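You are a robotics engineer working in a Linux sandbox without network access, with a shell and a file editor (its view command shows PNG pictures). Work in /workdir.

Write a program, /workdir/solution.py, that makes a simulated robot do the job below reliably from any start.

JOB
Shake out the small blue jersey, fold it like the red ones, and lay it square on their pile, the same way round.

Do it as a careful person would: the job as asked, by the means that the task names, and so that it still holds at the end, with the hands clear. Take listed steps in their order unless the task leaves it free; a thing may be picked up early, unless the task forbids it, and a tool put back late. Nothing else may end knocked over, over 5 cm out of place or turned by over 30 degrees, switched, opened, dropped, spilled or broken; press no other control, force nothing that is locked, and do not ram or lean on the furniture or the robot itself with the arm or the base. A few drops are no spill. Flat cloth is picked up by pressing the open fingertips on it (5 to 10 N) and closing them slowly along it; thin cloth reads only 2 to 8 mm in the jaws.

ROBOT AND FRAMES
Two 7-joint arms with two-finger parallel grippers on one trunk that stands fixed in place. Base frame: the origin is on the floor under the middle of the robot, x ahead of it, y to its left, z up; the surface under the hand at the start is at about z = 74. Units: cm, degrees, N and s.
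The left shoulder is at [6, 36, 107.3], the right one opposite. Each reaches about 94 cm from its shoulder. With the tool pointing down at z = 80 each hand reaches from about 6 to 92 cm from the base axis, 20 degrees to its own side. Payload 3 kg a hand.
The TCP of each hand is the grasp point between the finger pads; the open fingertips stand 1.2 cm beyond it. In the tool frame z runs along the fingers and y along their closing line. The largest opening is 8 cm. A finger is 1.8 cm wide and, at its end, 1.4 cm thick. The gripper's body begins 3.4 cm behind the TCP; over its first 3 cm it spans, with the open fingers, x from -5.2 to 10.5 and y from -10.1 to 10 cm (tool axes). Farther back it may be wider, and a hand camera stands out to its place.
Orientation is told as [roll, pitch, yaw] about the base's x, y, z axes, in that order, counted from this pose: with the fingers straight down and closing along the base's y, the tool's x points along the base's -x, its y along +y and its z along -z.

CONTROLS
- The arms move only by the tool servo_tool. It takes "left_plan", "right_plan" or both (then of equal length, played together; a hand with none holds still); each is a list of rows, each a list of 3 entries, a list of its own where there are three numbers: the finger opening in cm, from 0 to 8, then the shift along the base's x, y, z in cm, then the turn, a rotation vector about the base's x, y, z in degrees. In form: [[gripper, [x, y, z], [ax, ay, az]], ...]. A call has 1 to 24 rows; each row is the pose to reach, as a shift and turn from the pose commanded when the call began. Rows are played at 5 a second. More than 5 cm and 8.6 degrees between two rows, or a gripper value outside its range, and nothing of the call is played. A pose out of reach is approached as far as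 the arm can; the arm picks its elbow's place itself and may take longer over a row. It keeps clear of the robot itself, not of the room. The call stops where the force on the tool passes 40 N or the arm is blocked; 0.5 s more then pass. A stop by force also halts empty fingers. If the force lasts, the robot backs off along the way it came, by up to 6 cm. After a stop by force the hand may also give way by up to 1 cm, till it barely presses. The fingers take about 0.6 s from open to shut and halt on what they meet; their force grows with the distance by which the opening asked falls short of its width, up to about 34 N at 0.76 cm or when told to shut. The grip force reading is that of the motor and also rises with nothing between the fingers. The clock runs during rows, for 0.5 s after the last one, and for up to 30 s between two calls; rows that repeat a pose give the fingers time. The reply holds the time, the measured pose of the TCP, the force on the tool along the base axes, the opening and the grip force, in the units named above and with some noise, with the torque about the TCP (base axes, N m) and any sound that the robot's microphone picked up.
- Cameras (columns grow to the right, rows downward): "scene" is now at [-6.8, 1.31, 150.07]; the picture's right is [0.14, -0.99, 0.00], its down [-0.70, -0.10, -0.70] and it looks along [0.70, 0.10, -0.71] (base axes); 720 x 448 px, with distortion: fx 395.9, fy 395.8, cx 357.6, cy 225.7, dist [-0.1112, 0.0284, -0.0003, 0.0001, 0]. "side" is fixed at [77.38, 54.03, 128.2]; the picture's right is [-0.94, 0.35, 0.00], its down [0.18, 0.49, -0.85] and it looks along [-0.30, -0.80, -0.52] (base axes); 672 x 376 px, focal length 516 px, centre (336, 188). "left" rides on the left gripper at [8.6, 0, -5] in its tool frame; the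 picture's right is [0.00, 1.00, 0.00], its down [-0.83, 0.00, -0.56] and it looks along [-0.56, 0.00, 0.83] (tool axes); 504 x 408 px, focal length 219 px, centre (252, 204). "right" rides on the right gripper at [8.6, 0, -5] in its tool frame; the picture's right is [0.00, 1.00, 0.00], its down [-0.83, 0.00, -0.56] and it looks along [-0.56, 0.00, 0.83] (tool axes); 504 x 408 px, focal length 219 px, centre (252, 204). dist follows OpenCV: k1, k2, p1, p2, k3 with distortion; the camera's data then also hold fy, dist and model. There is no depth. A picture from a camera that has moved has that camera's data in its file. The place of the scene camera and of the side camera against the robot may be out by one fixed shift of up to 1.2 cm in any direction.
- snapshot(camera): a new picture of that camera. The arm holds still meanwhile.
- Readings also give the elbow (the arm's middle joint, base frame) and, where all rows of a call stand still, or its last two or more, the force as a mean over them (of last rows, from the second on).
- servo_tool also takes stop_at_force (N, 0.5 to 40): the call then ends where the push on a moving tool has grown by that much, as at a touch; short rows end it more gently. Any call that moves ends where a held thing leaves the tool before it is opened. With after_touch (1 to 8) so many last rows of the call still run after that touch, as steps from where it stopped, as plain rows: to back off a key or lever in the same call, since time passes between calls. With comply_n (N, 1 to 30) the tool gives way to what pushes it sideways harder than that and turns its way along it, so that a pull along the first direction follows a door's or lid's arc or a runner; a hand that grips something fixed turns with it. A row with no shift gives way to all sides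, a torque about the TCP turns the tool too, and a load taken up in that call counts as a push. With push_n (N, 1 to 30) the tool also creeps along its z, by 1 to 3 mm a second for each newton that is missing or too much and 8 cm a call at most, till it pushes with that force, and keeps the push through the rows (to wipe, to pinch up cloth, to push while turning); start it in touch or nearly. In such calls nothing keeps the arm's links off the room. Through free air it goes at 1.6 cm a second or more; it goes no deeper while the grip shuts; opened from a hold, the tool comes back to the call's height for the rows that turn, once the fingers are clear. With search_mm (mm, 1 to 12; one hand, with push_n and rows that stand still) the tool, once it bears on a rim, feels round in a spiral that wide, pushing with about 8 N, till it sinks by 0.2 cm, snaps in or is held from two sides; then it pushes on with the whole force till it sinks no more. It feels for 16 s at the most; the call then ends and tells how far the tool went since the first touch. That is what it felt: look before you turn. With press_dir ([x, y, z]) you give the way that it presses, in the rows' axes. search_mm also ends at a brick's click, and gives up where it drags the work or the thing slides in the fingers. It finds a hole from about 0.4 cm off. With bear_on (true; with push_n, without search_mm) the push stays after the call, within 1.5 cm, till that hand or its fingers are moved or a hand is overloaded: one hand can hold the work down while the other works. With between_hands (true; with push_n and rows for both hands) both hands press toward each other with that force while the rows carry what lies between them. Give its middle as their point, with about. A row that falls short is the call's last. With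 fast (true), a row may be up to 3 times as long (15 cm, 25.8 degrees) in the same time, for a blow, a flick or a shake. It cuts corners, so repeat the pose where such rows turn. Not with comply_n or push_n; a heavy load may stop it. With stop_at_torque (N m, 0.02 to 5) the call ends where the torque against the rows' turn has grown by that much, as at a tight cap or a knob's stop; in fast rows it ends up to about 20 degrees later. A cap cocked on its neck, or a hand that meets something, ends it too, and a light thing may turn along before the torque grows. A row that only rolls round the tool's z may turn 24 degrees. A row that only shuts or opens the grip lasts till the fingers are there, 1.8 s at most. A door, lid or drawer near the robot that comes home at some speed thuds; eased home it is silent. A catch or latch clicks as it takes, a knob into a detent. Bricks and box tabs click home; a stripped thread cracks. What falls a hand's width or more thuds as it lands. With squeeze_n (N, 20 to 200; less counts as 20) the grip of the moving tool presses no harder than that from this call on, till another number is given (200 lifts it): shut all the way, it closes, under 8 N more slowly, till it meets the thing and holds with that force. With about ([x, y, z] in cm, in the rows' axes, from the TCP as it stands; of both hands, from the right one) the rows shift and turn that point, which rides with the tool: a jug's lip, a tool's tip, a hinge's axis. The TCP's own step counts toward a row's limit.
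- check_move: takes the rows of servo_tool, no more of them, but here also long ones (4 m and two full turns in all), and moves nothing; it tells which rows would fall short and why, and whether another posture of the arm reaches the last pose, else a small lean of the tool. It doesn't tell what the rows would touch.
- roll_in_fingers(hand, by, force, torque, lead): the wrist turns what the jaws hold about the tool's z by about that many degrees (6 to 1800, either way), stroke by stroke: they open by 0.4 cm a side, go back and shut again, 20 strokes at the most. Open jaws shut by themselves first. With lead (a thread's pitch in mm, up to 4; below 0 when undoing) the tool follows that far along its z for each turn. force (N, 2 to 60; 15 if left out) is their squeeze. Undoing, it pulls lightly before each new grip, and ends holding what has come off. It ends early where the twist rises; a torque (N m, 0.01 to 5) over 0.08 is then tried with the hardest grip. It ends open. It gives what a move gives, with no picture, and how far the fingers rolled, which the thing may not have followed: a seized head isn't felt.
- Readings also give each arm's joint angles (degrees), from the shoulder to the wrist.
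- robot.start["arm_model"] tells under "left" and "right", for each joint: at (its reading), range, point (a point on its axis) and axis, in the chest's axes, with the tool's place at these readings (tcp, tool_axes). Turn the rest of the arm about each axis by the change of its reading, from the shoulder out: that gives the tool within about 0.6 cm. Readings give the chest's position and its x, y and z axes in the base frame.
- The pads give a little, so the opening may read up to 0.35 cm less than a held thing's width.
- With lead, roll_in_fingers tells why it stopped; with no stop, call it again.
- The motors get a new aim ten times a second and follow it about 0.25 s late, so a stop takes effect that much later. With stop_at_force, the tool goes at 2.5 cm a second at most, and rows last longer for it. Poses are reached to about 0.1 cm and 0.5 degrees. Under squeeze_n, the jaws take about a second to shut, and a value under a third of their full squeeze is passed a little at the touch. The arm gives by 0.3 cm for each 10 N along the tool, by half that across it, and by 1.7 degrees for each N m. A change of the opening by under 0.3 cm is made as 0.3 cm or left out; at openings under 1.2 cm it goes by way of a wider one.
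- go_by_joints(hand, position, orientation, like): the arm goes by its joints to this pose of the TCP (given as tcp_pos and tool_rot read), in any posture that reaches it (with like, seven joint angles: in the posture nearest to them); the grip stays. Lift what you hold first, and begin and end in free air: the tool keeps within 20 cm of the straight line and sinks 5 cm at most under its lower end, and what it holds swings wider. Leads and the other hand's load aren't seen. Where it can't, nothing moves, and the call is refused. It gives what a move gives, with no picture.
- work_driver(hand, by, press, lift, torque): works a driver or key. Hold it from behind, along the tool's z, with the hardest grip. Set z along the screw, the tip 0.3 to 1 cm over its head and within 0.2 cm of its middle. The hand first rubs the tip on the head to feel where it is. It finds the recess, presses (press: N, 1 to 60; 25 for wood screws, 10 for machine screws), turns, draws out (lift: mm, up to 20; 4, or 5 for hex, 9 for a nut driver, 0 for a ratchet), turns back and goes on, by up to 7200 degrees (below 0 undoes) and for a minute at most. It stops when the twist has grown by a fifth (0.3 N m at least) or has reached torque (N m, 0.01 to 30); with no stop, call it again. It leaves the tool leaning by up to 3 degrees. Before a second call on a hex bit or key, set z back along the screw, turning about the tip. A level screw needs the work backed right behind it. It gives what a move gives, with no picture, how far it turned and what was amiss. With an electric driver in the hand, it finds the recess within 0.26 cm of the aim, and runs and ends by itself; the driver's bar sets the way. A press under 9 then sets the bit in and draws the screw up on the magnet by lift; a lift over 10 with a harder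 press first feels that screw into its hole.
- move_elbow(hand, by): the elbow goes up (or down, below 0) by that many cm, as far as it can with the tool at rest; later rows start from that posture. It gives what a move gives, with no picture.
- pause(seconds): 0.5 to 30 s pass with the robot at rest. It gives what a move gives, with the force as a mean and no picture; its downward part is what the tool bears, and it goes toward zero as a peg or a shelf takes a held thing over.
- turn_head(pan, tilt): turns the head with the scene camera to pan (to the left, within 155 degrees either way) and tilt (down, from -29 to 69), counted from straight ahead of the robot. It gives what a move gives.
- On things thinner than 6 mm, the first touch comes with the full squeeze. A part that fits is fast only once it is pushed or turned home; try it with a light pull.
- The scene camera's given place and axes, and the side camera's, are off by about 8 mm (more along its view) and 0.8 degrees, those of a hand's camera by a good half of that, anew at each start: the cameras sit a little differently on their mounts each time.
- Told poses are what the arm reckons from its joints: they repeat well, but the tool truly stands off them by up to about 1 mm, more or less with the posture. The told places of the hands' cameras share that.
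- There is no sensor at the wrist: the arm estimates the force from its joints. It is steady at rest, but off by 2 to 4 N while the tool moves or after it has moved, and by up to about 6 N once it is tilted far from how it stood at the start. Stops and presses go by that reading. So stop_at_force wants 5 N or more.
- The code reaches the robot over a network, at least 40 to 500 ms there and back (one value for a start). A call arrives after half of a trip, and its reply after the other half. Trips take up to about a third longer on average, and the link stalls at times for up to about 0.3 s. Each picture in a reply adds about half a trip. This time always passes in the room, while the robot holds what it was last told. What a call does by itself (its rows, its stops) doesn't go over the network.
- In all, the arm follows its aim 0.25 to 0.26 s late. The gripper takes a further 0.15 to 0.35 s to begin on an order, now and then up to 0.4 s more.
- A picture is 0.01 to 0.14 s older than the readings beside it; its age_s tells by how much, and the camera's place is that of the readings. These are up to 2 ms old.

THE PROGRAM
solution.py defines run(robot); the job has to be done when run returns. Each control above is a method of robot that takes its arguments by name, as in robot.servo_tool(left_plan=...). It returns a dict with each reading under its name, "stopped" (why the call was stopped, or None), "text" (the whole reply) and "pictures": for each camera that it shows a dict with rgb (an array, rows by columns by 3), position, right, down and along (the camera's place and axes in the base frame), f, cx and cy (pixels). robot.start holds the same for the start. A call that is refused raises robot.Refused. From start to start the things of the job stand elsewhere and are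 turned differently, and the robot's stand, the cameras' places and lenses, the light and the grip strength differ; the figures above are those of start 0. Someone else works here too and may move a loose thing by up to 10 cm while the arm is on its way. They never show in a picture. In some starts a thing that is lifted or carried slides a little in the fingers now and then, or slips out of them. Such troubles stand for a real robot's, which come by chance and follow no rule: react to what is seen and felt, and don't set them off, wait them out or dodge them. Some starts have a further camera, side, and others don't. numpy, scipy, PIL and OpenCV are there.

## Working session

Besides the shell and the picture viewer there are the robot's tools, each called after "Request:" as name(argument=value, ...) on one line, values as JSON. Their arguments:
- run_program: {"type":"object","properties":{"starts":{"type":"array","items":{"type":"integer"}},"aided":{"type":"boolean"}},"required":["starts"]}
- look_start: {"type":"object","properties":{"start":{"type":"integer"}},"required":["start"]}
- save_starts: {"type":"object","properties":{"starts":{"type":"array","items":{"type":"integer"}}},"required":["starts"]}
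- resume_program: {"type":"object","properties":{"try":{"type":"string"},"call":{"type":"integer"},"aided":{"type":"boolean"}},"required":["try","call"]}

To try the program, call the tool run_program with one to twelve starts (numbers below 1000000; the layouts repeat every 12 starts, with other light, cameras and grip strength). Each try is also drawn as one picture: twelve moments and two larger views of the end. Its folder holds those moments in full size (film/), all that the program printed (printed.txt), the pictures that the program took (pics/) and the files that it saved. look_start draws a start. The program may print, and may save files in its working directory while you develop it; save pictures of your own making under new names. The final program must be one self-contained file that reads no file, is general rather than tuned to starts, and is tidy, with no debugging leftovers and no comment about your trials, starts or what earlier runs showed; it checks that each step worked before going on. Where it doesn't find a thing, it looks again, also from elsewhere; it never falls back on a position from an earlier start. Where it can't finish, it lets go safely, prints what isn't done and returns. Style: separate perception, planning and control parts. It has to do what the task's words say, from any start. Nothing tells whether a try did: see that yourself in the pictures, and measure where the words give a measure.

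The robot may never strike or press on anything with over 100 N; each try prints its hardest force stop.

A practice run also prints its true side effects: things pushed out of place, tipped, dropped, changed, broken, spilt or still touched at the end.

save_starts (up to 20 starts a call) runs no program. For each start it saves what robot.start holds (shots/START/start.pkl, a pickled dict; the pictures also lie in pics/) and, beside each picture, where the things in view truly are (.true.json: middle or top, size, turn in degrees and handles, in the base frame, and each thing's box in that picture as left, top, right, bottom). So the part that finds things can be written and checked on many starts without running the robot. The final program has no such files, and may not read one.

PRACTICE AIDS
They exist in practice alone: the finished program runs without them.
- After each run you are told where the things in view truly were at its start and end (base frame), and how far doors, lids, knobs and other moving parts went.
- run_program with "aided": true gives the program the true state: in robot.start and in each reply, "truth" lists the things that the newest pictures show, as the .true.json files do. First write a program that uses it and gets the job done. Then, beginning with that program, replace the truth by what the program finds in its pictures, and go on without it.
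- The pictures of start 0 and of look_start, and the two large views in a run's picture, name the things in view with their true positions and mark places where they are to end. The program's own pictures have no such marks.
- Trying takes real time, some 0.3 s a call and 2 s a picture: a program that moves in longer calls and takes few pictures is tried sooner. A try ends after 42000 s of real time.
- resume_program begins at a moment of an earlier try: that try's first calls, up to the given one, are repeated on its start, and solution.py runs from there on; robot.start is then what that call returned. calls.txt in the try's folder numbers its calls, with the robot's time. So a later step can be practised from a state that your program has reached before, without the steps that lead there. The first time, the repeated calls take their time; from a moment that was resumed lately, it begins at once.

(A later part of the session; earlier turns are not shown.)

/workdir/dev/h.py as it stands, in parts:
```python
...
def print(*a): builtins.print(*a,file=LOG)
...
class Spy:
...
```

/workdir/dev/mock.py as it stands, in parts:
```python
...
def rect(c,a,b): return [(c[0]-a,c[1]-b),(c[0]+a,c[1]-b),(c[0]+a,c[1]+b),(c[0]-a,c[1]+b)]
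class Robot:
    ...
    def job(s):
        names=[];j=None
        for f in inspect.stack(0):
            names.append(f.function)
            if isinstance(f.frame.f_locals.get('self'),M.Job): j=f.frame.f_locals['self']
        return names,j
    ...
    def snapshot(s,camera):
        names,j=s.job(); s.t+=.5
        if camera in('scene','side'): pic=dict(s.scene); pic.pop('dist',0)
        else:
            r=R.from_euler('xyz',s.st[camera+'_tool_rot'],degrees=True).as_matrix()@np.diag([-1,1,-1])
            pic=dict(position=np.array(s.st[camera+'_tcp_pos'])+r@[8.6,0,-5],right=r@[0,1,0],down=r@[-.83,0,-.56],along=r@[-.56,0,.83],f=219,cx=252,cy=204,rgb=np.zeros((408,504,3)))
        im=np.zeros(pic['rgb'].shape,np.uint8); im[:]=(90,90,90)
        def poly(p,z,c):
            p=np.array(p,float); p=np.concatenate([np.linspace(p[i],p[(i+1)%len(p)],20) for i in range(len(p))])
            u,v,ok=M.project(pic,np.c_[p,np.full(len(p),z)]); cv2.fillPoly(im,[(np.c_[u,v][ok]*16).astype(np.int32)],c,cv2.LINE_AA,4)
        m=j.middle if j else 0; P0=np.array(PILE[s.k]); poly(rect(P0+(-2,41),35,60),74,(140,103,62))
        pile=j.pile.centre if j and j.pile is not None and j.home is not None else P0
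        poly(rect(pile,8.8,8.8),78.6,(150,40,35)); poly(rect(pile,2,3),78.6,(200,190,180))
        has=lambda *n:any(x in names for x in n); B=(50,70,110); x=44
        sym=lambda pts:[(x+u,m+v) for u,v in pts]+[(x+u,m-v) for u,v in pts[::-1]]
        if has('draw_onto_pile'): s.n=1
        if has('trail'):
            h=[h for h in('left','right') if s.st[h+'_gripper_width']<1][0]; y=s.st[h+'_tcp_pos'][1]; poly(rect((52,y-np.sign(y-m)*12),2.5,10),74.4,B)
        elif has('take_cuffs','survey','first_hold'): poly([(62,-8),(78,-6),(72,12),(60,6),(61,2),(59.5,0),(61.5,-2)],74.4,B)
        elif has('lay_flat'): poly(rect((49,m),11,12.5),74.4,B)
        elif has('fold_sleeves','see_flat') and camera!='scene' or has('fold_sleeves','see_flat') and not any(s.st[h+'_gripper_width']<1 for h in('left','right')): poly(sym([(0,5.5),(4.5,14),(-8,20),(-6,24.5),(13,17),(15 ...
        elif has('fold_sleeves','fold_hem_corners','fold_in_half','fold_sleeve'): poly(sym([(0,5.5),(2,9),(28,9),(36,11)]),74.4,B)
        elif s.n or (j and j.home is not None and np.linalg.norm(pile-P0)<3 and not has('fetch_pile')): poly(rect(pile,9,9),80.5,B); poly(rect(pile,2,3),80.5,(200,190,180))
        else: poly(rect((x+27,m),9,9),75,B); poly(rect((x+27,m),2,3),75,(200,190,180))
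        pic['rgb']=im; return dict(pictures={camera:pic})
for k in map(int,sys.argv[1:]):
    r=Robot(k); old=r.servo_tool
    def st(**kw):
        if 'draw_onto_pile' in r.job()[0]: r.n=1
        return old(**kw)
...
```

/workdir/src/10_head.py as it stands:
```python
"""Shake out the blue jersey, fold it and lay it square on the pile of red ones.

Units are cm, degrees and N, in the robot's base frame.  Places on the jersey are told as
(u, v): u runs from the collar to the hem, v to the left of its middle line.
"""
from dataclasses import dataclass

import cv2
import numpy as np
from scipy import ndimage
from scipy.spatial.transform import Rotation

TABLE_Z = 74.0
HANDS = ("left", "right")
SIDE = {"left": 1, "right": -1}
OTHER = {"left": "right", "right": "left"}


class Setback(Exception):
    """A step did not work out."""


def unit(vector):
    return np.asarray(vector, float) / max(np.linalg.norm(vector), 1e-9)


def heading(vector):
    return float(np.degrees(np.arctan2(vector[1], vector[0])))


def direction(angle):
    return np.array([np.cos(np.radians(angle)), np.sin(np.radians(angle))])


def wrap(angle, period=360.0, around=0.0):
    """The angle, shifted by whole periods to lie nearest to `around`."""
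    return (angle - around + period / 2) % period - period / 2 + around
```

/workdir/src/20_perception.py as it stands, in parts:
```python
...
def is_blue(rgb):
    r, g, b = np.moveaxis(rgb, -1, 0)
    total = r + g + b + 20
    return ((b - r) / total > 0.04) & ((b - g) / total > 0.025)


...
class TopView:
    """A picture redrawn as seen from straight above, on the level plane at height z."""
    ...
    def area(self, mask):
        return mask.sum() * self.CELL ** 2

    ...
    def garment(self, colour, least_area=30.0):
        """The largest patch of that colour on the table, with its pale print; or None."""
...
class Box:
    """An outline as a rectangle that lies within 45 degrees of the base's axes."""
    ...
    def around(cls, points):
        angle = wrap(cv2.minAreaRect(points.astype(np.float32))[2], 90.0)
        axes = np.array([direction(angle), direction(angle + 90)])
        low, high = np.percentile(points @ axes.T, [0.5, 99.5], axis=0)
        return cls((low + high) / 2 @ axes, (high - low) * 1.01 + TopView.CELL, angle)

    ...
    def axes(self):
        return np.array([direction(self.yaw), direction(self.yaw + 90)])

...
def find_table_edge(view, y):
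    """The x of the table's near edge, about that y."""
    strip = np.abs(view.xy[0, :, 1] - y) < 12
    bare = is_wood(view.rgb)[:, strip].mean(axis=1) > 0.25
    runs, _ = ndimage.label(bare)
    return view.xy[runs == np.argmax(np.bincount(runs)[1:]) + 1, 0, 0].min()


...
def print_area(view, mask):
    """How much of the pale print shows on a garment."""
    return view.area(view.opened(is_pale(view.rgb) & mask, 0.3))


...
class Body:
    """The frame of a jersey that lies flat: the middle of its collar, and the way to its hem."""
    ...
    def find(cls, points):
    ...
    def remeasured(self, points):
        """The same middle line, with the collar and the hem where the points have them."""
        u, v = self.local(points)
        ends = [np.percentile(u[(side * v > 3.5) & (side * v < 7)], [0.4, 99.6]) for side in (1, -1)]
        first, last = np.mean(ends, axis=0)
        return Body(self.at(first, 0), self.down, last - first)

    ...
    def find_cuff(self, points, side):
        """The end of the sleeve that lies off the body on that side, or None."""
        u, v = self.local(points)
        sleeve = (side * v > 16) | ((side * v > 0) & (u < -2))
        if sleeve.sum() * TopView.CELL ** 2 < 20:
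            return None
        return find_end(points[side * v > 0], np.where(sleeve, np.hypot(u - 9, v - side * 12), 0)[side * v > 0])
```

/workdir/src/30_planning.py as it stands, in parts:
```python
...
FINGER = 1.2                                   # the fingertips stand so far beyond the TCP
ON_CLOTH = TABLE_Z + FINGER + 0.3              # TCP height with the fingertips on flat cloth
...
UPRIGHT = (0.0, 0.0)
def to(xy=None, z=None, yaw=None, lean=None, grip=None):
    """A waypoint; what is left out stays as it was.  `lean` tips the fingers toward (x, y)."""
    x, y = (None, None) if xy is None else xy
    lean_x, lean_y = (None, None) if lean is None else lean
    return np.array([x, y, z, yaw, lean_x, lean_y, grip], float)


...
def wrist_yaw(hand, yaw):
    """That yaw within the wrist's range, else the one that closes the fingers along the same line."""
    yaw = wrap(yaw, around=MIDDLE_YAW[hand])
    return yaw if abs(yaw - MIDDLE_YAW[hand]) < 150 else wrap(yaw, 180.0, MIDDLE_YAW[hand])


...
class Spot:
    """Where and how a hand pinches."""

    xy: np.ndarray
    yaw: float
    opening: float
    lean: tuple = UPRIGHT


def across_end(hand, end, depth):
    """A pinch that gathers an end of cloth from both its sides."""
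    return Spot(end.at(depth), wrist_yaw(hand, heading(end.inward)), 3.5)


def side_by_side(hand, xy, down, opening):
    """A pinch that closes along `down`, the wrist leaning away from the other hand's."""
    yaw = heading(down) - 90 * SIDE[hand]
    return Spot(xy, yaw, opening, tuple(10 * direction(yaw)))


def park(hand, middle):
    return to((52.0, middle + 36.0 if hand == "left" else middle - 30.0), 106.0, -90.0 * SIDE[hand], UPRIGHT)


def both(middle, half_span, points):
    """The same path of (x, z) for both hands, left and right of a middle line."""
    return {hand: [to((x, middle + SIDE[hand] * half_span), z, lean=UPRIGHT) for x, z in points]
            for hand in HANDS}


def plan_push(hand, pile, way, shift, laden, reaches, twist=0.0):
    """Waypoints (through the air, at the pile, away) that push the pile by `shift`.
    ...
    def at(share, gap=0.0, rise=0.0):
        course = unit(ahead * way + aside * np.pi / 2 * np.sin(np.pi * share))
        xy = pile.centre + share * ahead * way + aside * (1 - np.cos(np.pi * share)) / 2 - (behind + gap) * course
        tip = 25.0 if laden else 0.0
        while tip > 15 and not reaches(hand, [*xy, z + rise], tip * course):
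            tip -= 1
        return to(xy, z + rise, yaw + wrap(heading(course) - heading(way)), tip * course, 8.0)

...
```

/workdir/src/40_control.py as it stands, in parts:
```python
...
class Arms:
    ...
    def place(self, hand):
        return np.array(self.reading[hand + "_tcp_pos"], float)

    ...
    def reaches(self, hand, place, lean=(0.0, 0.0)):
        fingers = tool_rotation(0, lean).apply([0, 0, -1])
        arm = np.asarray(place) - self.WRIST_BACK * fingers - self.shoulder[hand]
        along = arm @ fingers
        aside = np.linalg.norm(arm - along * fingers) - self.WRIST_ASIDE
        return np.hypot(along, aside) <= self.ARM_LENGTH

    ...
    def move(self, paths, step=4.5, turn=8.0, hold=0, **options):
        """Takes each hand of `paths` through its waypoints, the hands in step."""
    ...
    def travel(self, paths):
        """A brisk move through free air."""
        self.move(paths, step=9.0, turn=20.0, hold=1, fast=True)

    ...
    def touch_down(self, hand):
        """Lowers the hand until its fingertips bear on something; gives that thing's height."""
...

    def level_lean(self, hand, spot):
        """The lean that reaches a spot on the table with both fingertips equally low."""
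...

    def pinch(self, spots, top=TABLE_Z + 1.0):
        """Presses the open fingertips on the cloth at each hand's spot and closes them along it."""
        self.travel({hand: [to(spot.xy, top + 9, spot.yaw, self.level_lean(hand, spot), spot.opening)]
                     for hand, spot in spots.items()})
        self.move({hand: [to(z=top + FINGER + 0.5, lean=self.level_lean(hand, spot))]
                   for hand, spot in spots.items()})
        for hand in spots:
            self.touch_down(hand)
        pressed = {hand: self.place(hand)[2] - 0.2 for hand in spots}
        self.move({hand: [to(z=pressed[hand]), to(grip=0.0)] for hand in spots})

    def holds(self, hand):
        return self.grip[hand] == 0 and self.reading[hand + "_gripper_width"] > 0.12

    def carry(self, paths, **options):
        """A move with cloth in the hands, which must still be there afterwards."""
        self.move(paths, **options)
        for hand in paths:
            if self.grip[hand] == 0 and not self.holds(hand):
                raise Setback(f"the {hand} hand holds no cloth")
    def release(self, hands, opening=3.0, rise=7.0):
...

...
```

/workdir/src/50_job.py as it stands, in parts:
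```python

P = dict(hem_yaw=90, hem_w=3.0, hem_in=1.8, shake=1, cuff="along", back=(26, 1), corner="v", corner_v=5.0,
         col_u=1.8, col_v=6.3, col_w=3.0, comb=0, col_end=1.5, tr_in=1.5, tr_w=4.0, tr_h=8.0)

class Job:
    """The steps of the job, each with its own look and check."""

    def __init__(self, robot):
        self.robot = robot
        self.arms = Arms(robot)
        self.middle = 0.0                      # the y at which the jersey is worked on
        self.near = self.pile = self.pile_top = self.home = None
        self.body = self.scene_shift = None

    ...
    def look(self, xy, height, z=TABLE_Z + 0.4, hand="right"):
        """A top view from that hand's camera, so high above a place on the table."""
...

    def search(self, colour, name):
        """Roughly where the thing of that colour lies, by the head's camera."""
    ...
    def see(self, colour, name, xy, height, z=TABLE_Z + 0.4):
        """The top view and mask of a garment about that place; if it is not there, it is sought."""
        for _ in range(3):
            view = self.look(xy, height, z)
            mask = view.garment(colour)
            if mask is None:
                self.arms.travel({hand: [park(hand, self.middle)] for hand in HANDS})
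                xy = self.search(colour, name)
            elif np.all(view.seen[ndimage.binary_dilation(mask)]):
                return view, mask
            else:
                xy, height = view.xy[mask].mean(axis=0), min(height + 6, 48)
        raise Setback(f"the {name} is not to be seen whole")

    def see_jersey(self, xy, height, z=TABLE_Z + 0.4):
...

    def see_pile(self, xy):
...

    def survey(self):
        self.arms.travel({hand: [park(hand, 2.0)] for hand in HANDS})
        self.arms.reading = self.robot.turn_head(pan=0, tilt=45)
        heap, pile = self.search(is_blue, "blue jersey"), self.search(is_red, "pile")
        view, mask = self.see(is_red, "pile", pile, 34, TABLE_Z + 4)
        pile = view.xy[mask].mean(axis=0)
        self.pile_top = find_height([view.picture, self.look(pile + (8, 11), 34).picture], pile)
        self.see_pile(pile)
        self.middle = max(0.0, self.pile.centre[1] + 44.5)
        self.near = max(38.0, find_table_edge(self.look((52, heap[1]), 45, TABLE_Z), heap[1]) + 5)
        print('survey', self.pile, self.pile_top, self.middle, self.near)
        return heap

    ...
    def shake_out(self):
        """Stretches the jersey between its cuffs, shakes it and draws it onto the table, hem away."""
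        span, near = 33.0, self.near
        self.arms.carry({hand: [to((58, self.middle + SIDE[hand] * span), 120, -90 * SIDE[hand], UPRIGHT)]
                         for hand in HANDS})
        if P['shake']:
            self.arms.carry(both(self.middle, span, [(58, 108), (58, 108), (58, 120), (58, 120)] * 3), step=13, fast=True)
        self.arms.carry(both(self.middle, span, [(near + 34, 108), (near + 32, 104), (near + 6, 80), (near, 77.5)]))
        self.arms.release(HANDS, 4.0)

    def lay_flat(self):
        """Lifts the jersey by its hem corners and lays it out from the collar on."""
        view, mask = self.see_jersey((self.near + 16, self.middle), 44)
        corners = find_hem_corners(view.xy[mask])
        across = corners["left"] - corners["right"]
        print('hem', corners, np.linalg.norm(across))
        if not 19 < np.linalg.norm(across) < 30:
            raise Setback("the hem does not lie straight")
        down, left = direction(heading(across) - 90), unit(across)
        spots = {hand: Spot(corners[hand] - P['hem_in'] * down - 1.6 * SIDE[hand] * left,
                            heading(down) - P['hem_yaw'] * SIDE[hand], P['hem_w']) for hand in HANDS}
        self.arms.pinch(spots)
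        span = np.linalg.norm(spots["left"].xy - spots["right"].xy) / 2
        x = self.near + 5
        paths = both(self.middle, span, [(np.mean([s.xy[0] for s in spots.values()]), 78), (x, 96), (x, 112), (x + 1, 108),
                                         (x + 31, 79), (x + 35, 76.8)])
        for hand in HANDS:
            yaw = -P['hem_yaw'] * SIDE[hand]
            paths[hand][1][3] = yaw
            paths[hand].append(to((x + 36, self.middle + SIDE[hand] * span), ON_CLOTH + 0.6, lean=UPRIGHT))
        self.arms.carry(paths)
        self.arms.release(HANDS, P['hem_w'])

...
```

View /workdir/view/a.png

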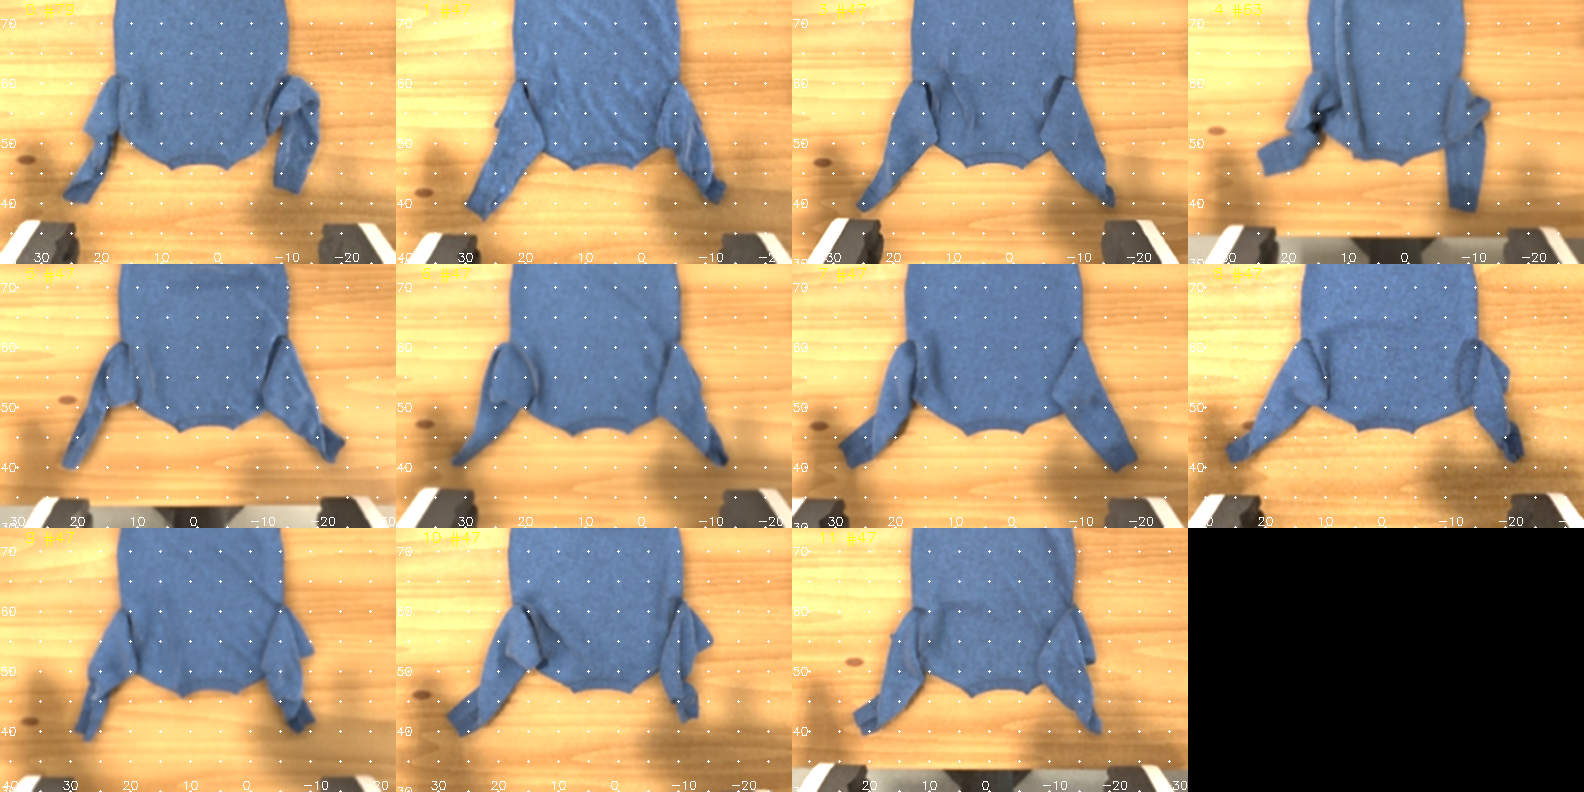

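```bash
cd /workdir; mkdir -p keep/src012; cp src/*.py keep/src012/; python3 - <<'E'
import re
def sub(f,a,b):
    s=open(f).read(); assert a in s,(f,a); open(f,'w').write(s.replace(a,b,1))
sub('src/20_perception.py','''        sleeve = (side * v > 16) | ((side * v > 0) & (u < -2))
        if sleeve.sum() * TopView.CELL ** 2 < 20:''','''        sleeve = (side * v > 16.5) | ((side * v > 8) & (u < 0))
        if sleeve.sum() * TopView.CELL ** 2 < 8:''')
sub('src/30_planning.py','''    opening: float
    lean: tuple = UPRIGHT
''','''    opening: float
    inward: np.ndarray                         # the way from the cloth's edge into the cloth
    lean: tuple = UPRIGHT
    drift: float = 0.0                         # how far the hand goes inward as the fingers close

    def deeper(self):
        return replace(self, xy=self.xy + 0.7 * self.inward, opening=self.opening + 0.7)
''')
sub('src/10_head.py','import dataclass','import dataclass, replace')
sub('src/30_planning.py','wrist_yaw(hand, heading(end.inward)), 3.5)','wrist_yaw(hand, heading(end.inward)), 3.5, end.inward)')
sub('src/30_planning.py','''def side_by_side(hand, xy, down, opening):
    """A pinch that closes along `down`, the wrist leaning away from the other hand's."""
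    yaw = heading(down) - 90 * SIDE[hand]
    return Spot(xy, yaw, opening, tuple(10 * direction(yaw)))
''','''def side_by_side(hand, xy, inward, opening, tilt=0.0, drift=0.0):
    """A pinch that closes along `inward`, the wrist leaning away from the other hand's.

    With `tilt` the outer finger stands lower than the inner one, which stands on more layers.
    """
    yaw = wrap(heading(inward), 180.0) - 90 * SIDE[hand]
    return Spot(xy, yaw, opening, inward, tuple(10 * direction(yaw) + tilt * inward), drift)
''')
s=open('src/40_control.py').read()
a=s.index('    def pinch('); b=s.index('    def holds(')
s=s[:a]+'''    def pinch(self, spots, top=TABLE_Z + 1.0):
        """Presses the open fingertips on the cloth at each hand's spot and closes them along it."""
        self.travel({hand: [to(spot.xy, top + 9, spot.yaw, self.level_lean(hand, spot), spot.opening)]
                     for hand, spot in spots.items()})
        for _ in range(3):
            self.move({hand: [to(spot.xy, top + FINGER + 0.5, lean=self.level_lean(hand, spot))]
                       for hand, spot in spots.items()})
            for hand in spots:
                self.touch_down(hand)
            self.move({hand: [to(z=self.place(hand)[2] - 0.2)] + closing(spot) for hand, spot in spots.items()})
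            spots = {hand: spot.deeper() for hand, spot in spots.items() if not self.holds(hand, 0.17)}
            if not spots:
                return
            print('REPINCH', list(spots))
            self.move({hand: [to(z=self.place(hand)[2] + 0.5), to(grip=spot.opening), to(z=top + FINGER + 2)]
                       for hand, spot in spots.items()})
        raise Setback("the fingers close on nothing")

'''+s[b:]
s=s.replace('''    def holds(self, hand):
        return self.grip[hand] == 0 and self.reading[hand + "_gripper_width"] > 0.12''','''    def holds(self, hand, least=0.1):
        return self.grip[hand] == 0 and self.reading[hand + "_gripper_width"] > least''')
open('src/40_control.py','w').write(s)
sub('src/30_planning.py','def park(','''def closing(spot):
    """The waypoints that shut the fingers at a spot."""
    if not spot.drift:
        return [to(grip=0.0)]
    return [to(spot.xy + share * spot.drift * spot.inward, grip=(1 - share) * spot.opening)
            for share in (0.35, 0.7, 1.0, 1.0)]


def park(''')
s=open('src/50_job.py').read()
a=s.index('P = dict('); b=s.index('class Job')
s=s[:a]+'''P = dict(cuff="across", tuck=(27.5,), tuck_first=True, way="purse", lift=3, gap=4, tr_in=1.0, tr_w=3.5, tr_h=7.0, tr_tilt=0, tr_drift=0,
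         purse=[(1.5, 4.5, 8, 0)], col_u=2.3, col_w=3.5, over=0.0)


'''+s[b:]
s=s.replace('self.near = self.pile =','self.edge = self.near = self.pile =')
s=s.replace('''        self.near = max(38.0, find_table_edge(self.look((52, heap[1]), 45, TABLE_Z), heap[1]) + 5)
''','''        self.edge = find_table_edge(self.look((52, heap[1]), 45, TABLE_Z), heap[1])
        self.near = max(38.0, self.edge + 5)
''').replace("print('survey', self.pile, self.pile_top,","print('survey', self.pile, self.pile_top, self.edge,")
s=s.replace('''        for _ in range(3):
            view = self.look(xy, height, z)
            mask = view.garment(colour)
            if mask is None:
                self.arms.travel({hand: [park(hand, self.middle)] for hand in HANDS})
                xy = self.search(colour, name)
            elif np.all(view.seen[ndimage.binary_dilation(mask)]):
                return view, mask
            else:
                xy, height = view.xy[mask].mean(axis=0), min(height + 6, 48)
        raise Setback(f"the {name} is not to be seen whole")''','''        for looks_left in (2, 1, 0):
            view = self.look(xy, height, z)
            mask = view.garment(colour)
            if mask is None:
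                self.arms.travel({hand: [park(hand, self.middle)] for hand in HANDS})
                xy = self.search(colour, name)
            elif np.all(view.seen[ndimage.binary_dilation(mask)]) or not looks_left:
                return view, mask
            else:
                xy, height = view.xy[mask].mean(axis=0), min(height + 12, 48)
        raise Setback(f"the {name} is not to be seen")''')
s=s.replace('''        if P['shake']:
            self.arms.carry(both''','''        self.arms.carry(both''')
a=s.index("        spots = {hand: Spot(corners[hand] - P['hem_in']")
s=s[:a]+'''        spots = {hand: Spot(corners[hand] - 1.8 * down - 1.6 * SIDE[hand] * left, heading(down) - 45 * SIDE[hand],
                            3.0, -unit(down + SIDE[hand] * left)) for hand in HANDS}
        self.arms.pinch(spots)
        span = np.linalg.norm(self.arms.place("left") - self.arms.place("right")) / 2
        x = max(self.near + 5 - P['lift'], self.edge + 9)
        paths = both(self.middle, span, [(np.mean([s.xy[0] for s in spots.values()]), 78), (x, 96), (x, 112), (x + 1, 108),
                                         (x + 31, 79), (x + 35, 76.8), (x + 36, ON_CLOTH + 0.6)])
        for hand in HANDS:
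            paths[hand][1][3] = -45 * SIDE[hand]
        self.arms.carry(paths)
        self.arms.release(HANDS, 3.0)
        return np.array([x + 20, self.middle])

    # ---- folding

    def see_flat(self, xy):
        view, mask = self.see_jersey(xy, 45)
        points = view.xy[mask]
        body = self.body = Body.find(points)
        scene = TopView(self.arms.snapshot("scene"), TABLE_Z + 0.4, body.at(16, 0))
        self.scene_shift = points.mean(axis=0) - scene.xy[scene.garment(is_blue)].mean(axis=0)
        cuffs = {hand: body.find_cuff(points, SIDE[hand]) for hand in HANDS}
        print('flat', body, self.scene_shift, cuffs, 'print', print_area(view, mask), 'area', view.area(mask), self.profile(points))
        if None in cuffs.values():
            raise Setback("a sleeve is hidden")
        return points, cuffs

    def profile(self, points):
        return [[round(float(self.body.edge(points, s, u, u + 3)), 1) for u in range(2, 34, 3)] for s in (1, -1)]

    def see_strip(self, tag):
        view, mask = self.see_jersey(self.body.at(20, 0), 36, TABLE_Z + 0.8)
        points = view.xy[mask]
        self.body = self.body.remeasured(points)
        print('strip', tag, self.body, self.profile(points))
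        return points

    def tuck_side(self, hand, u, edge, fold):
        """Pinches the side edge, `edge` from the middle line at that u, and folds it in along `fold`."""
        body, side = self.body, SIDE[hand]
        start, end = edge - 1.5, 2 * fold + 2.2 - edge
        self.arms.travel({OTHER[hand]: [park(OTHER[hand], self.middle)], hand: [to(z=max(self.arms.place(hand)[2], TABLE_Z + 12))]})
        self.arms.pinch({hand: Spot(body.at(u, side * start), heading(body.down) - side * 180, 3.0, -side * body.left)}, TABLE_Z + 1.5)
        self.arms.carry({hand: [to(body.at(u, side * (start - 2)), ON_CLOTH + 3), to(body.at(u, side * (end + 1)), ON_CLOTH + 2.5),
                                to(body.at(u, side * end), ON_CLOTH + 0.9)]}, step=2.5)
        self.arms.move({hand: [to(grip=2.5), to(body.at(u, side * (end - 1.5)), ON_CLOTH + 1.5), to(z=ON_CLOTH + 8)]})

    def tuck_sides(self, points, u):
        for hand in ("right", "left"):
            self.tuck_side(hand, u, SIDE[hand] * self.body.edge(points, SIDE[hand], u - 1, u + 2), 8.0)

    def fold_sleeves(self, cuffs):
        """Spreads both sleeves, then folds each over the back together with its side of the body."""
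        body = self.body
        ahead = heading(body.down)
        self.arms.travel({hand: [to(z=max(self.arms.place(hand)[2], TABLE_Z + 14))] for hand in HANDS})
        if P['cuff'] == "along":
            self.arms.pinch({hand: Spot(cuff.at(1.8), wrap(heading(cuff.inward) + 90, 180.0, ahead + 20 * SIDE[hand]), 3.2, cuff.inward)
                             for hand, cuff in cuffs.items()}, TABLE_Z + 1.5)
            rest, over, last, out, reach0 = -32, 35, 65, 31.6, 10
        else:
            self.arms.pinch({hand: across_end(hand, cuff, 2.5) for hand, cuff in cuffs.items()}, TABLE_Z + 1.5)
            rest, over, last, out, reach0 = -125, -205, -200, 30.0, 8
        self.arms.carry({hand: [to(z=ON_CLOTH + 4),
                                to(body.at(7, SIDE[hand] * out), ON_CLOTH + 6.5, ahead + SIDE[hand] * (rest + 40), UPRIGHT),
                                to(body.at(20.5, SIDE[hand] * out), ON_CLOTH + 7, ahead + SIDE[hand] * rest, UPRIGHT)]
                         for hand in HANDS})
        width = self.pile.size[1] - 1.0
        target = width / 2
        for hand in HANDS:
            side = SIDE[hand]
            reach = reach0
            self.arms.carry({hand: [to(body.at(20.5, side * 22), ON_CLOTH + 14, ahead + side * (3 * rest + over) / 4, UPRIGHT),
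                                    to(body.at(20, side * 10), ON_CLOTH + 17, ahead + side * (rest + over) / 2, UPRIGHT),
                                    to(body.at(19, -side * reach), ON_CLOTH + 5, ahead + side * over, UPRIGHT)]}, step=3.5, turn=8.4)
            for _ in range(4):
                scene = TopView(self.arms.snapshot("scene"), TABLE_Z + 1.0, body.at(16, 0))
                points = scene.xy[scene.garment(is_blue)] + self.scene_shift
                edge = side * body.edge(points, side, 6, 14)
                print('fold', hand, reach, edge, target, self.profile(points)[hand == "right"])
                if edge < target + 0.3 or reach >= 16:
                    break
                reach = min(16, reach + 1.8 * (edge - target))
                self.arms.carry({hand: [to(body.at(19, -side * reach), ON_CLOTH + 4)]}, step=2)
            target = width - edge
            shoulder = np.array([4.5, 3.5])
            arm = np.array([19, -reach]) - shoulder
            way = direction(-np.degrees(np.arcsin(7.8 / (np.linalg.norm(arm) + 1))))
            half = shoulder + (np.linalg.norm(arm) + 0.3) * unit(unit(arm) + way)
            end = shoulder + (np.linalg.norm(arm) + 1) * way
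            self.arms.carry({hand: [to(body.at(half[0], side * half[1]), ON_CLOTH + 4),
                                    to(body.at(end[0], side * end[1]), ON_CLOTH + 1.6, ahead + side * last)]}, step=3)
            if P['cuff'] == "along":
                end = end + 3 * way
                self.arms.move({hand: [to(grip=2.5), to(body.at(end[0], side * end[1]), ON_CLOTH + 1.8), to(z=ON_CLOTH + 9)]})
            else:
                self.arms.release([hand], 4.0)
            if hand == "left":
                self.arms.travel({hand: [park(hand, self.middle)]})

    def trim_sides(self):
        points = self.see_strip('sleeves')
        body = self.body
        middle = sum(body.edge(points, side, 5, 15) for side in (1, -1)) / 2
        done = False
        for hand in ("right", "left"):
            side = SIDE[hand]
            us = np.arange(19.0, body.length - 2.0)
            edges = [side * body.edge(points, side, u - 1, u + 2) for u in us]
            k = int(np.argmax(edges))
            print('widest', hand, us[k], edges[k] - side * middle)
            if edges[k] - side * middle > 10.1:
                self.tuck_side(hand, us[k], edges[k], 8.3 + side * middle)
                done = True
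        return self.see_strip('trimmed') if done else points

    def fold_in_half(self, points):
        """Carries the collar over onto the hem, which turns the front up."""
        body = self.body
        middle = sum(body.edge(points, side, 5, 15) for side in (1, -1)) / 2
        v = {hand: middle + SIDE[hand] * 6.3 for hand in HANDS}
        grip = P['col_u']
        spots = {hand: side_by_side(hand, body.at(grip, v[hand]), body.down, P['col_w']) for hand in HANDS}
        back = 0.0
        while P['way'] == "purse" and not all(self.arms.reaches(hand, [*body.at(body.length - back, v[hand]), ON_CLOTH],
                                                                spots[hand].lean - 14 * body.down) for hand in HANDS):
            back += 0.5
        print('back', back)
        self.arms.pinch(spots, TABLE_Z + 2.0)
        start, end = grip - back, body.length - back - grip - 0.7 + P['over']
        radius = (end - start) / 2
        arc = [(start + radius * (1 - np.cos(a)), 1.8 * a / np.pi + 0.85 * radius * np.sin(a)) for a in np.radians([30, 60, 90, 120, 150, 180])]
        if back:
            arc = [(grip, 1.0), (start, 1.0)] + arc
        self.arms.carry({hand: [to(body.at(u, v[hand]), ON_CLOTH + h, lean=spots[hand].lean) for u, h in arc] for hand in HANDS}, step=3.0)
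        self.arms.move({hand: [to(grip=2.5), to(body.at(end + 4, v[hand]), ON_CLOTH + 2.2), to(z=ON_CLOTH + 9)] for hand in HANDS}, step=2.5)
        return body.at(0.75 * body.length - back, middle)

    def see_packet(self, xy, z=TABLE_Z + 1.2):
        view, mask = self.see_jersey(xy, 32, z)
        packet = Box.around(view.xy[mask])
        print('packet', packet, 'fill', view.area(mask) / packet.size.prod(), 'print', print_area(view, mask))
        return packet

    # ---- stacking

    def push_pile(self, way, shift, laden=False, twist=0.0):
        near, push, away = plan_push("right", self.pile, way, shift, laden, self.arms.reaches, twist)
        self.arms.travel({"right": near, "left": [park("left", self.middle + 8)]})
        self.arms.move({"right": push}, step=3.0)
        self.arms.move({"right": away})
        self.pile = Box(self.pile.centre + shift, self.pile.size, self.home.yaw)

    def push_straight(self, axis, goal, **options):
        """Pushes the pile along one of its axes until it is level with `goal`."""
        axis = self.home.axes[axis]
        shift = ((goal - self.pile.centre) @ axis) * axis
        self.push_pile(unit(shift), shift, **options)

    def fetch_pile(self, packet):
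        """Brings the pile to where both hands reach it, just before the folded jersey."""
        self.home = self.see_pile(self.pile.centre)
        apart = (packet.size + self.pile.size) / 2
        if P['way'] == "purse":
            dock = np.array([min(self.home.centre[0], 64.0), packet.centre[1] - apart[1] - 8])
            shift = dock - self.home.centre
            self.push_pile(self.home.axes[1], shift)
            skew = None
        else:
            dock = packet.at(-apart[0] - P['gap'], 0)
            self.push_straight(1, packet.at(0, -apart[1] - 4))
            skew = self.see_pile(self.pile.centre).yaw - self.home.yaw
            self.push_straight(0, dock)
            self.push_straight(1, dock, twist=packet.yaw - self.home.yaw - skew)
        self.see_pile(self.pile.centre)
        print('dock', dock, self.pile, skew)

    def set_down(self, comb=0.0, way=None):
        """Lowers both hands until they bear on the pile, and lets go."""
        self.arms.move({hand: [to(z=self.pile_top + FINGER)] for hand in HANDS}, step=0.35, stop_at_force=5)
        low = {hand: self.arms.place(hand) for hand in HANDS}
        if comb:
            self.arms.move({hand: [to(z=low[hand][2] + 0.9), to(grip=2.5), to(low[hand][:2] + comb * way, low[hand][2] + 1.3), to(z=low[hand][2] + 8)]
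                            for hand in HANDS}, step=2.5)
        else:
            self.arms.move({hand: [to(z=low[hand][2] + 0.7), to(grip=4.0), to(z=low[hand][2] + 8)] for hand in HANDS})

    def draw_onto_pile(self, packet):
        """Draws the folded jersey up onto the pile, fold first."""
        pile, half = self.pile, packet.size[0] / 2
        spots = {hand: side_by_side(hand, packet.at(P['tr_in'] - half, SIDE[hand] * 6.3), packet.axes[0], P['tr_w'], P['tr_tilt'], P['tr_drift']) for hand in HANDS}
        self.arms.pinch(spots, TABLE_Z + 4.0)
        top = self.pile_top + FINGER
        paths = {}
        for hand in HANDS:
            start = self.arms.place(hand)[:2]
            end = pile.at(P['tr_in'] + P['tr_drift'] - half, SIDE[hand] * 6.3)
            way = unit(end - start)
            lean = 10 * direction(pile.yaw - 90 * SIDE[hand])
            paths[hand] = [to(start + way, ON_CLOTH + 4), to(start + P['gap'] * way, top + P['tr_h'], lean=lean),
                           to(end - 0.45 * (P['tr_h'] - 3) * way, top + P['tr_h'], pile.yaw - 90 * SIDE[hand]), to(end, top + 3.5)]
        for part in (slice(0, 2), slice(2, 3), slice(3, 4)):
            self.arms.carry({hand: paths[hand][part] for hand in HANDS}, step=2.5)
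        self.set_down()

    def lift_onto_pile(self, packet):
        """Takes both halves at the open end, carries the jersey over and lays it on the pile."""
        pile = self.pile
        for inside, opening, tilt, drift in P['purse']:
            half = packet.size[0] / 2
            spots = {hand: side_by_side(hand, packet.at(half - inside, SIDE[hand] * 6.5), -packet.axes[0], opening, tilt, drift) for hand in HANDS}
            self.arms.pinch(spots, TABLE_Z + 3.0)
            grip = half - inside - drift
            self.arms.carry({hand: [to(packet.at(grip - 2, SIDE[hand] * 6.5), ON_CLOTH + 4.5), to(packet.at(grip - 7, SIDE[hand] * 6.5), ON_CLOTH + 9, lean=10 * direction(spots[hand].yaw))]
                             for hand in HANDS}, step=2.5)
            left = []
            for hand in HANDS:
                view = TopView(self.arms.snapshot(hand), TABLE_Z + 0.4, packet.at(half - 2.5, SIDE[hand] * 5), (1.0, 2.5))
                left.append(is_blue(view.rgb).mean())
            print('PURSE', (inside, opening, tilt, drift), left)
            if max(left) < 0.3:
                break
            self.arms.carry({hand: [to(packet.at(grip - 2, SIDE[hand] * 6.5), ON_CLOTH + 4.5), to(packet.at(grip, SIDE[hand] * 6.5), ON_CLOTH + 1.8)] for hand in HANDS}, step=2.5)
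            self.arms.move({hand: [to(grip=2.5), to(packet.at(grip + 3.5, SIDE[hand] * 6.5), ON_CLOTH + 2.2), to(z=ON_CLOTH + 9)] for hand in HANDS}, step=2.5)
            packet = self.see_packet(packet.centre)
        else:
            raise Setback("the lower half does not come along")
        top, length = self.pile_top + FINGER, grip + half
        clear = top + length + 5
        self.arms.carry({hand: [to(packet.at(3 - half, SIDE[hand] * 6.5), ON_CLOTH + length), to(z=clear)] for hand in HANDS}, step=3)
        lean = {hand: 10 * direction(pile.yaw - 90 * SIDE[hand]) for hand in HANDS}
        self.arms.carry({hand: [to(pile.at(1.5 - half, SIDE[hand] * 6.5), clear, pile.yaw - 90 * SIDE[hand], lean[hand])] for hand in HANDS}, step=2.5, hold=3)
        self.arms.carry({hand: [to(pile.at(d - half, SIDE[hand] * 6.5), top + h, lean=lean[hand])
                                for d, h in [(1.5, length), (3.5, length - 2), (9.5, length - 7), (length - 1.5, 4.0), (length, 2.6)]] for hand in HANDS}, step=2.5)
        self.set_down(3.5, pile.axes[0])

    def return_pile(self):
        self.push_pile(-self.home.axes[1], self.home.centre - self.pile.centre, laden=True)
'''
open('src/50_job.py','w').write(s)
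E
cat > dev/e11.py <<'E'
STARTS={12:63.82,13:59.12,14:51.89,15:47.39,16:59.36,17:49.65,18:47.54,19:59.68,20:50.67,21:51.39,22:62.18,23:60.23}
a_=(1.6,4.5,8,0); b_=(0.8,5.5,12,1.8); c_=(2.2,4.5,5,1.5); d_=(0.8,5.5,14,0)
S11=dict(way='slide',lift=0,gap=11,tr_in=0.6,tr_w=4.5,tr_tilt=12,over=0.5)
S4=dict(way='slide',lift=0,gap=4,tr_in=0.8,tr_w=3.5,over=1.5)
V={12:dict(purse=[a_,b_,c_],tuck=(27.5,),squeeze=25),
   13:dict(purse=[b_,a_,c_],tuck=(30.5,)),
   14:dict(purse=[c_,d_,a_],tuck=(29,),tuck_first=False,cuff='along'),
   17:dict(purse=[d_,c_,a_],tuck=(21,33)),
   18:dict(purse=[a_,d_,b_],tuck=(29,),tuck_first=False),
   21:dict(purse=[b_,c_,d_],tuck=(27.5,),cuff='along',squeeze=25),
   15:dict(S11,tr_h=5,tr_drift=0,tuck=(30.5,),cuff='along'),
   20:dict(S11,tr_h=8,tr_drift=1.5,tuck=(27.5,)),
   16:dict(S11,tr_h=6.5,tr_drift=1.5,tuck=(26,),tuck_first=False,squeeze=25),
   19:dict(S4,tr_h=5,tuck=(29,),squeeze=25),
   22:dict(S4,tr_h=8,tuck=(21,33),cuff='along'),
   23:dict(S4,tr_h=11,tuck=(25.5,))}
def run(robot):
    import traceback
    k=min(STARTS,key=lambda i:abs(STARTS[i]-robot.start['left_tcp_pos'][0])); robot=Spy(robot); robot.joints=True
    P.update(V[k]); print(k,P)
    j=Job(robot); a=j.arms
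    cam='side' if 'side' in robot.start['pictures'] else 'scene'
    carry=a.carry
    def c2(paths,**o):
        try: carry(paths,**o)
        finally:
            if j.snap: a.snapshot(cam)
    a.carry=c2; j.snap=False
    def stage(f,*x):
        print('STAGE',f.__name__); return f(*x)
    try:
        if P.get('squeeze'): a.move({h:[to(z=a.place(h)[2]+1)] for h in HANDS},squeeze_n=P['squeeze'])
        heap=stage(j.survey)
        for attempt in range(3):
            try:
                stage(j.take_cuffs,heap); stage(j.shake_out); xy=stage(j.lay_flat); points,cuffs=stage(j.see_flat,xy)
                break
            except Setback as e:
                print('SETBACK',e)
                if robot.t>110: raise
                a.move({h:[to(grip=4.0)] for h in HANDS}); a.move({h:[to(z=max(a.place(h)[2],95))] for h in HANDS})
                a.travel({h:[park(h,j.middle)] for h in HANDS}); heap=j.search(is_blue,'blue')
        j.snap=True
        if P['tuck_first']:
            for u in P['tuck']:
                stage(j.tuck_sides,points,u)
                view,mask=j.see_jersey(xy,45); points=view.xy[mask]; print('tucked',j.profile(points))
            cuffs={h:j.body.find_cuff(points,SIDE[h]) for h in HANDS}
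        stage(j.fold_sleeves,cuffs)
        if not P['tuck_first']:
            points=j.see_strip('before'); stage(j.tuck_sides,points,P['tuck'][0])
        points=stage(j.trim_sides)
        packet=j.see_packet(stage(j.fold_in_half,points)); a.snapshot(cam)
        stage(j.fetch_pile,packet)
        try: stage(j.lift_onto_pile if P['way']=='purse' else j.draw_onto_pile,j.see_packet(packet.centre))
        except Setback as e:
            print('SETBACK',e); a.move({h:[to(grip=4.0)] for h in HANDS}); a.move({h:[to(z=max(a.place(h)[2],95))] for h in HANDS})
        print('STAGE result')
        j.see_packet(j.pile.centre,j.pile_top+1.2); a.snapshot(cam)
        stage(j.return_pile)
        j.see_packet(j.pile.centre,j.pile_top+1.2); print('home',j.home)
        a.travel({h:[park(h,0.0)] for h in HANDS})
    except Exception:
        print(traceback.format_exc())
E
python3 - <<'E'
s=open('/workdir/dev/mock.py').read()
s=s.replace("PILE[k]","PILE[k%12]").replace("PILE[s.k]","PILE[s.k%12]")
s=s.replace("has('fold_sleeves','see_flat') and camera!='scene' or has('fold_sleeves','see_flat') and not any(s.st[h+'_gripper_width']<1 for h in('left','right'))","has('see_flat') or (names[names.index('see_jersey')+1] in ('run','fold') if has('see_jersey') else False)")
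s=s.replace("has('fold_sleeves','fold_hem_corners','fold_in_half','fold_sleeve')","has('fold_sleeves','see_strip','fold_in_half','fold_sleeve')")
s=s.replace("if has('draw_onto_pile'): s.n=1","if has('draw_onto_pile','set_down'): s.n=1").replace("if 'draw_onto_pile' in r.job()[0]: r.n=1","if 'set_down' in r.job()[0]: r.n=1")
s=s.replace("        if has('trail'):","        if has('lift_onto_pile') and not has('see_packet'): pass\n        elif has('trail'):")
s=s.replace("x=44\n","x=44\n        if j and getattr(j,'edge',None): x=max(j.near+5-M.P.get('lift',3),j.edge+9)+3.5 if hasattr(M,'P') else max(j.near+2,j.edge+9)+3.5\n        xp=x+26-(7 if getattr(M,'P',{}).get('way')=='purse' else 0)\n")
s=s.replace("rect((x+27,m)","rect((xp,m)")
s=s.replace("for k in map(int,sys.argv[1:]):\n","P0_=dict(getattr(M,'P',{}))\nfor k in map(int,sys.argv[1:]):\n    if P0_: M.P.clear(); M.P.update(P0_)\n")
open('/workdir/dev/mock.py','w').write(s)
E
dev/mk2.sh dev/e11.py && time python3 dev/mock.py 12 13 14 15 16 17 18 19 20 21 22 23; grep -A12 "Traceback" /tmp/mock/log.txt | tail -40; grep "SETBACK\|^back\|^dock" /tmp/mock/log.txt
```

```text
12 t 244
13 t 243
14 t 249
15 t 268
16 t 265
17 t 272
18 t 243
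19 t 263
20 t 266
21 t 249
22 t 293
23 t 264
back 6.0
dock [ 64.  -22.5] Box(centre=array([ 64. , -22.5]), size=array([18.8, 18.8]), yaw=0.0) None
back 8.0
dock [ 62.5 -17.6] Box(centre=array([ 62.5, -17.6]), size=array([18.8, 18.8]), yaw=0.0) None
back 4.5
dock [ 64.  -26.4] Box(centre=array([ 64. , -26.4]), size=array([18.8, 18.8]), yaw=0.0) None
back 0.0
dock [43.   3.9] Box(centre=array([43. ,  3.9]), size=array([18.8, 18.8]), yaw=0.0) 0.0
back 0.0
dock [45.4  3.9] Box(centre=array([45.4,  3.9]), size=array([18.8, 18.8]), yaw=0.0) 0.0
back 9.0
dock [ 64.  -26.4] Box(centre=array([ 64. , -26.4]), size=array([18.8, 18.8]), yaw=0.0) None
SETBACK the left hand cannot reach [ 76. -20.  81.]
back 8.0
dock [ 64.  -17.6] Box(centre=array([ 64. , -17.6]), size=array([18.8, 18.8]), yaw=0.0) None
back 0.0
dock [50.   3.9] Box(centre=array([50. ,  3.9]), size=array([18.8, 18.8]), yaw=0.0) 0.0
back 0.0
dock [43.  0.] Box(centre=array([43.,  0.]), size=array([18.8, 18.8]), yaw=0.0) 0.0
back 8.0
dock [ 62.5 -17.6] Box(centre=array([ 62.5, -17.6]), size=array([18.8, 18.8]), yaw=0.0) None
back 0.0
dock [50.   3.9] Box(centre=array([50. ,  3.9]), size=array([18.8, 18.8]), yaw=0.0) 0.0
back 0.0
dock [52.4  0. ] Box(centre=array([52.4,  0. ]), size=array([18.8, 18.8]), yaw=0.0) 0.0
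real	0m59.666s
user	0m54.351s
sys	0m6.356s
```

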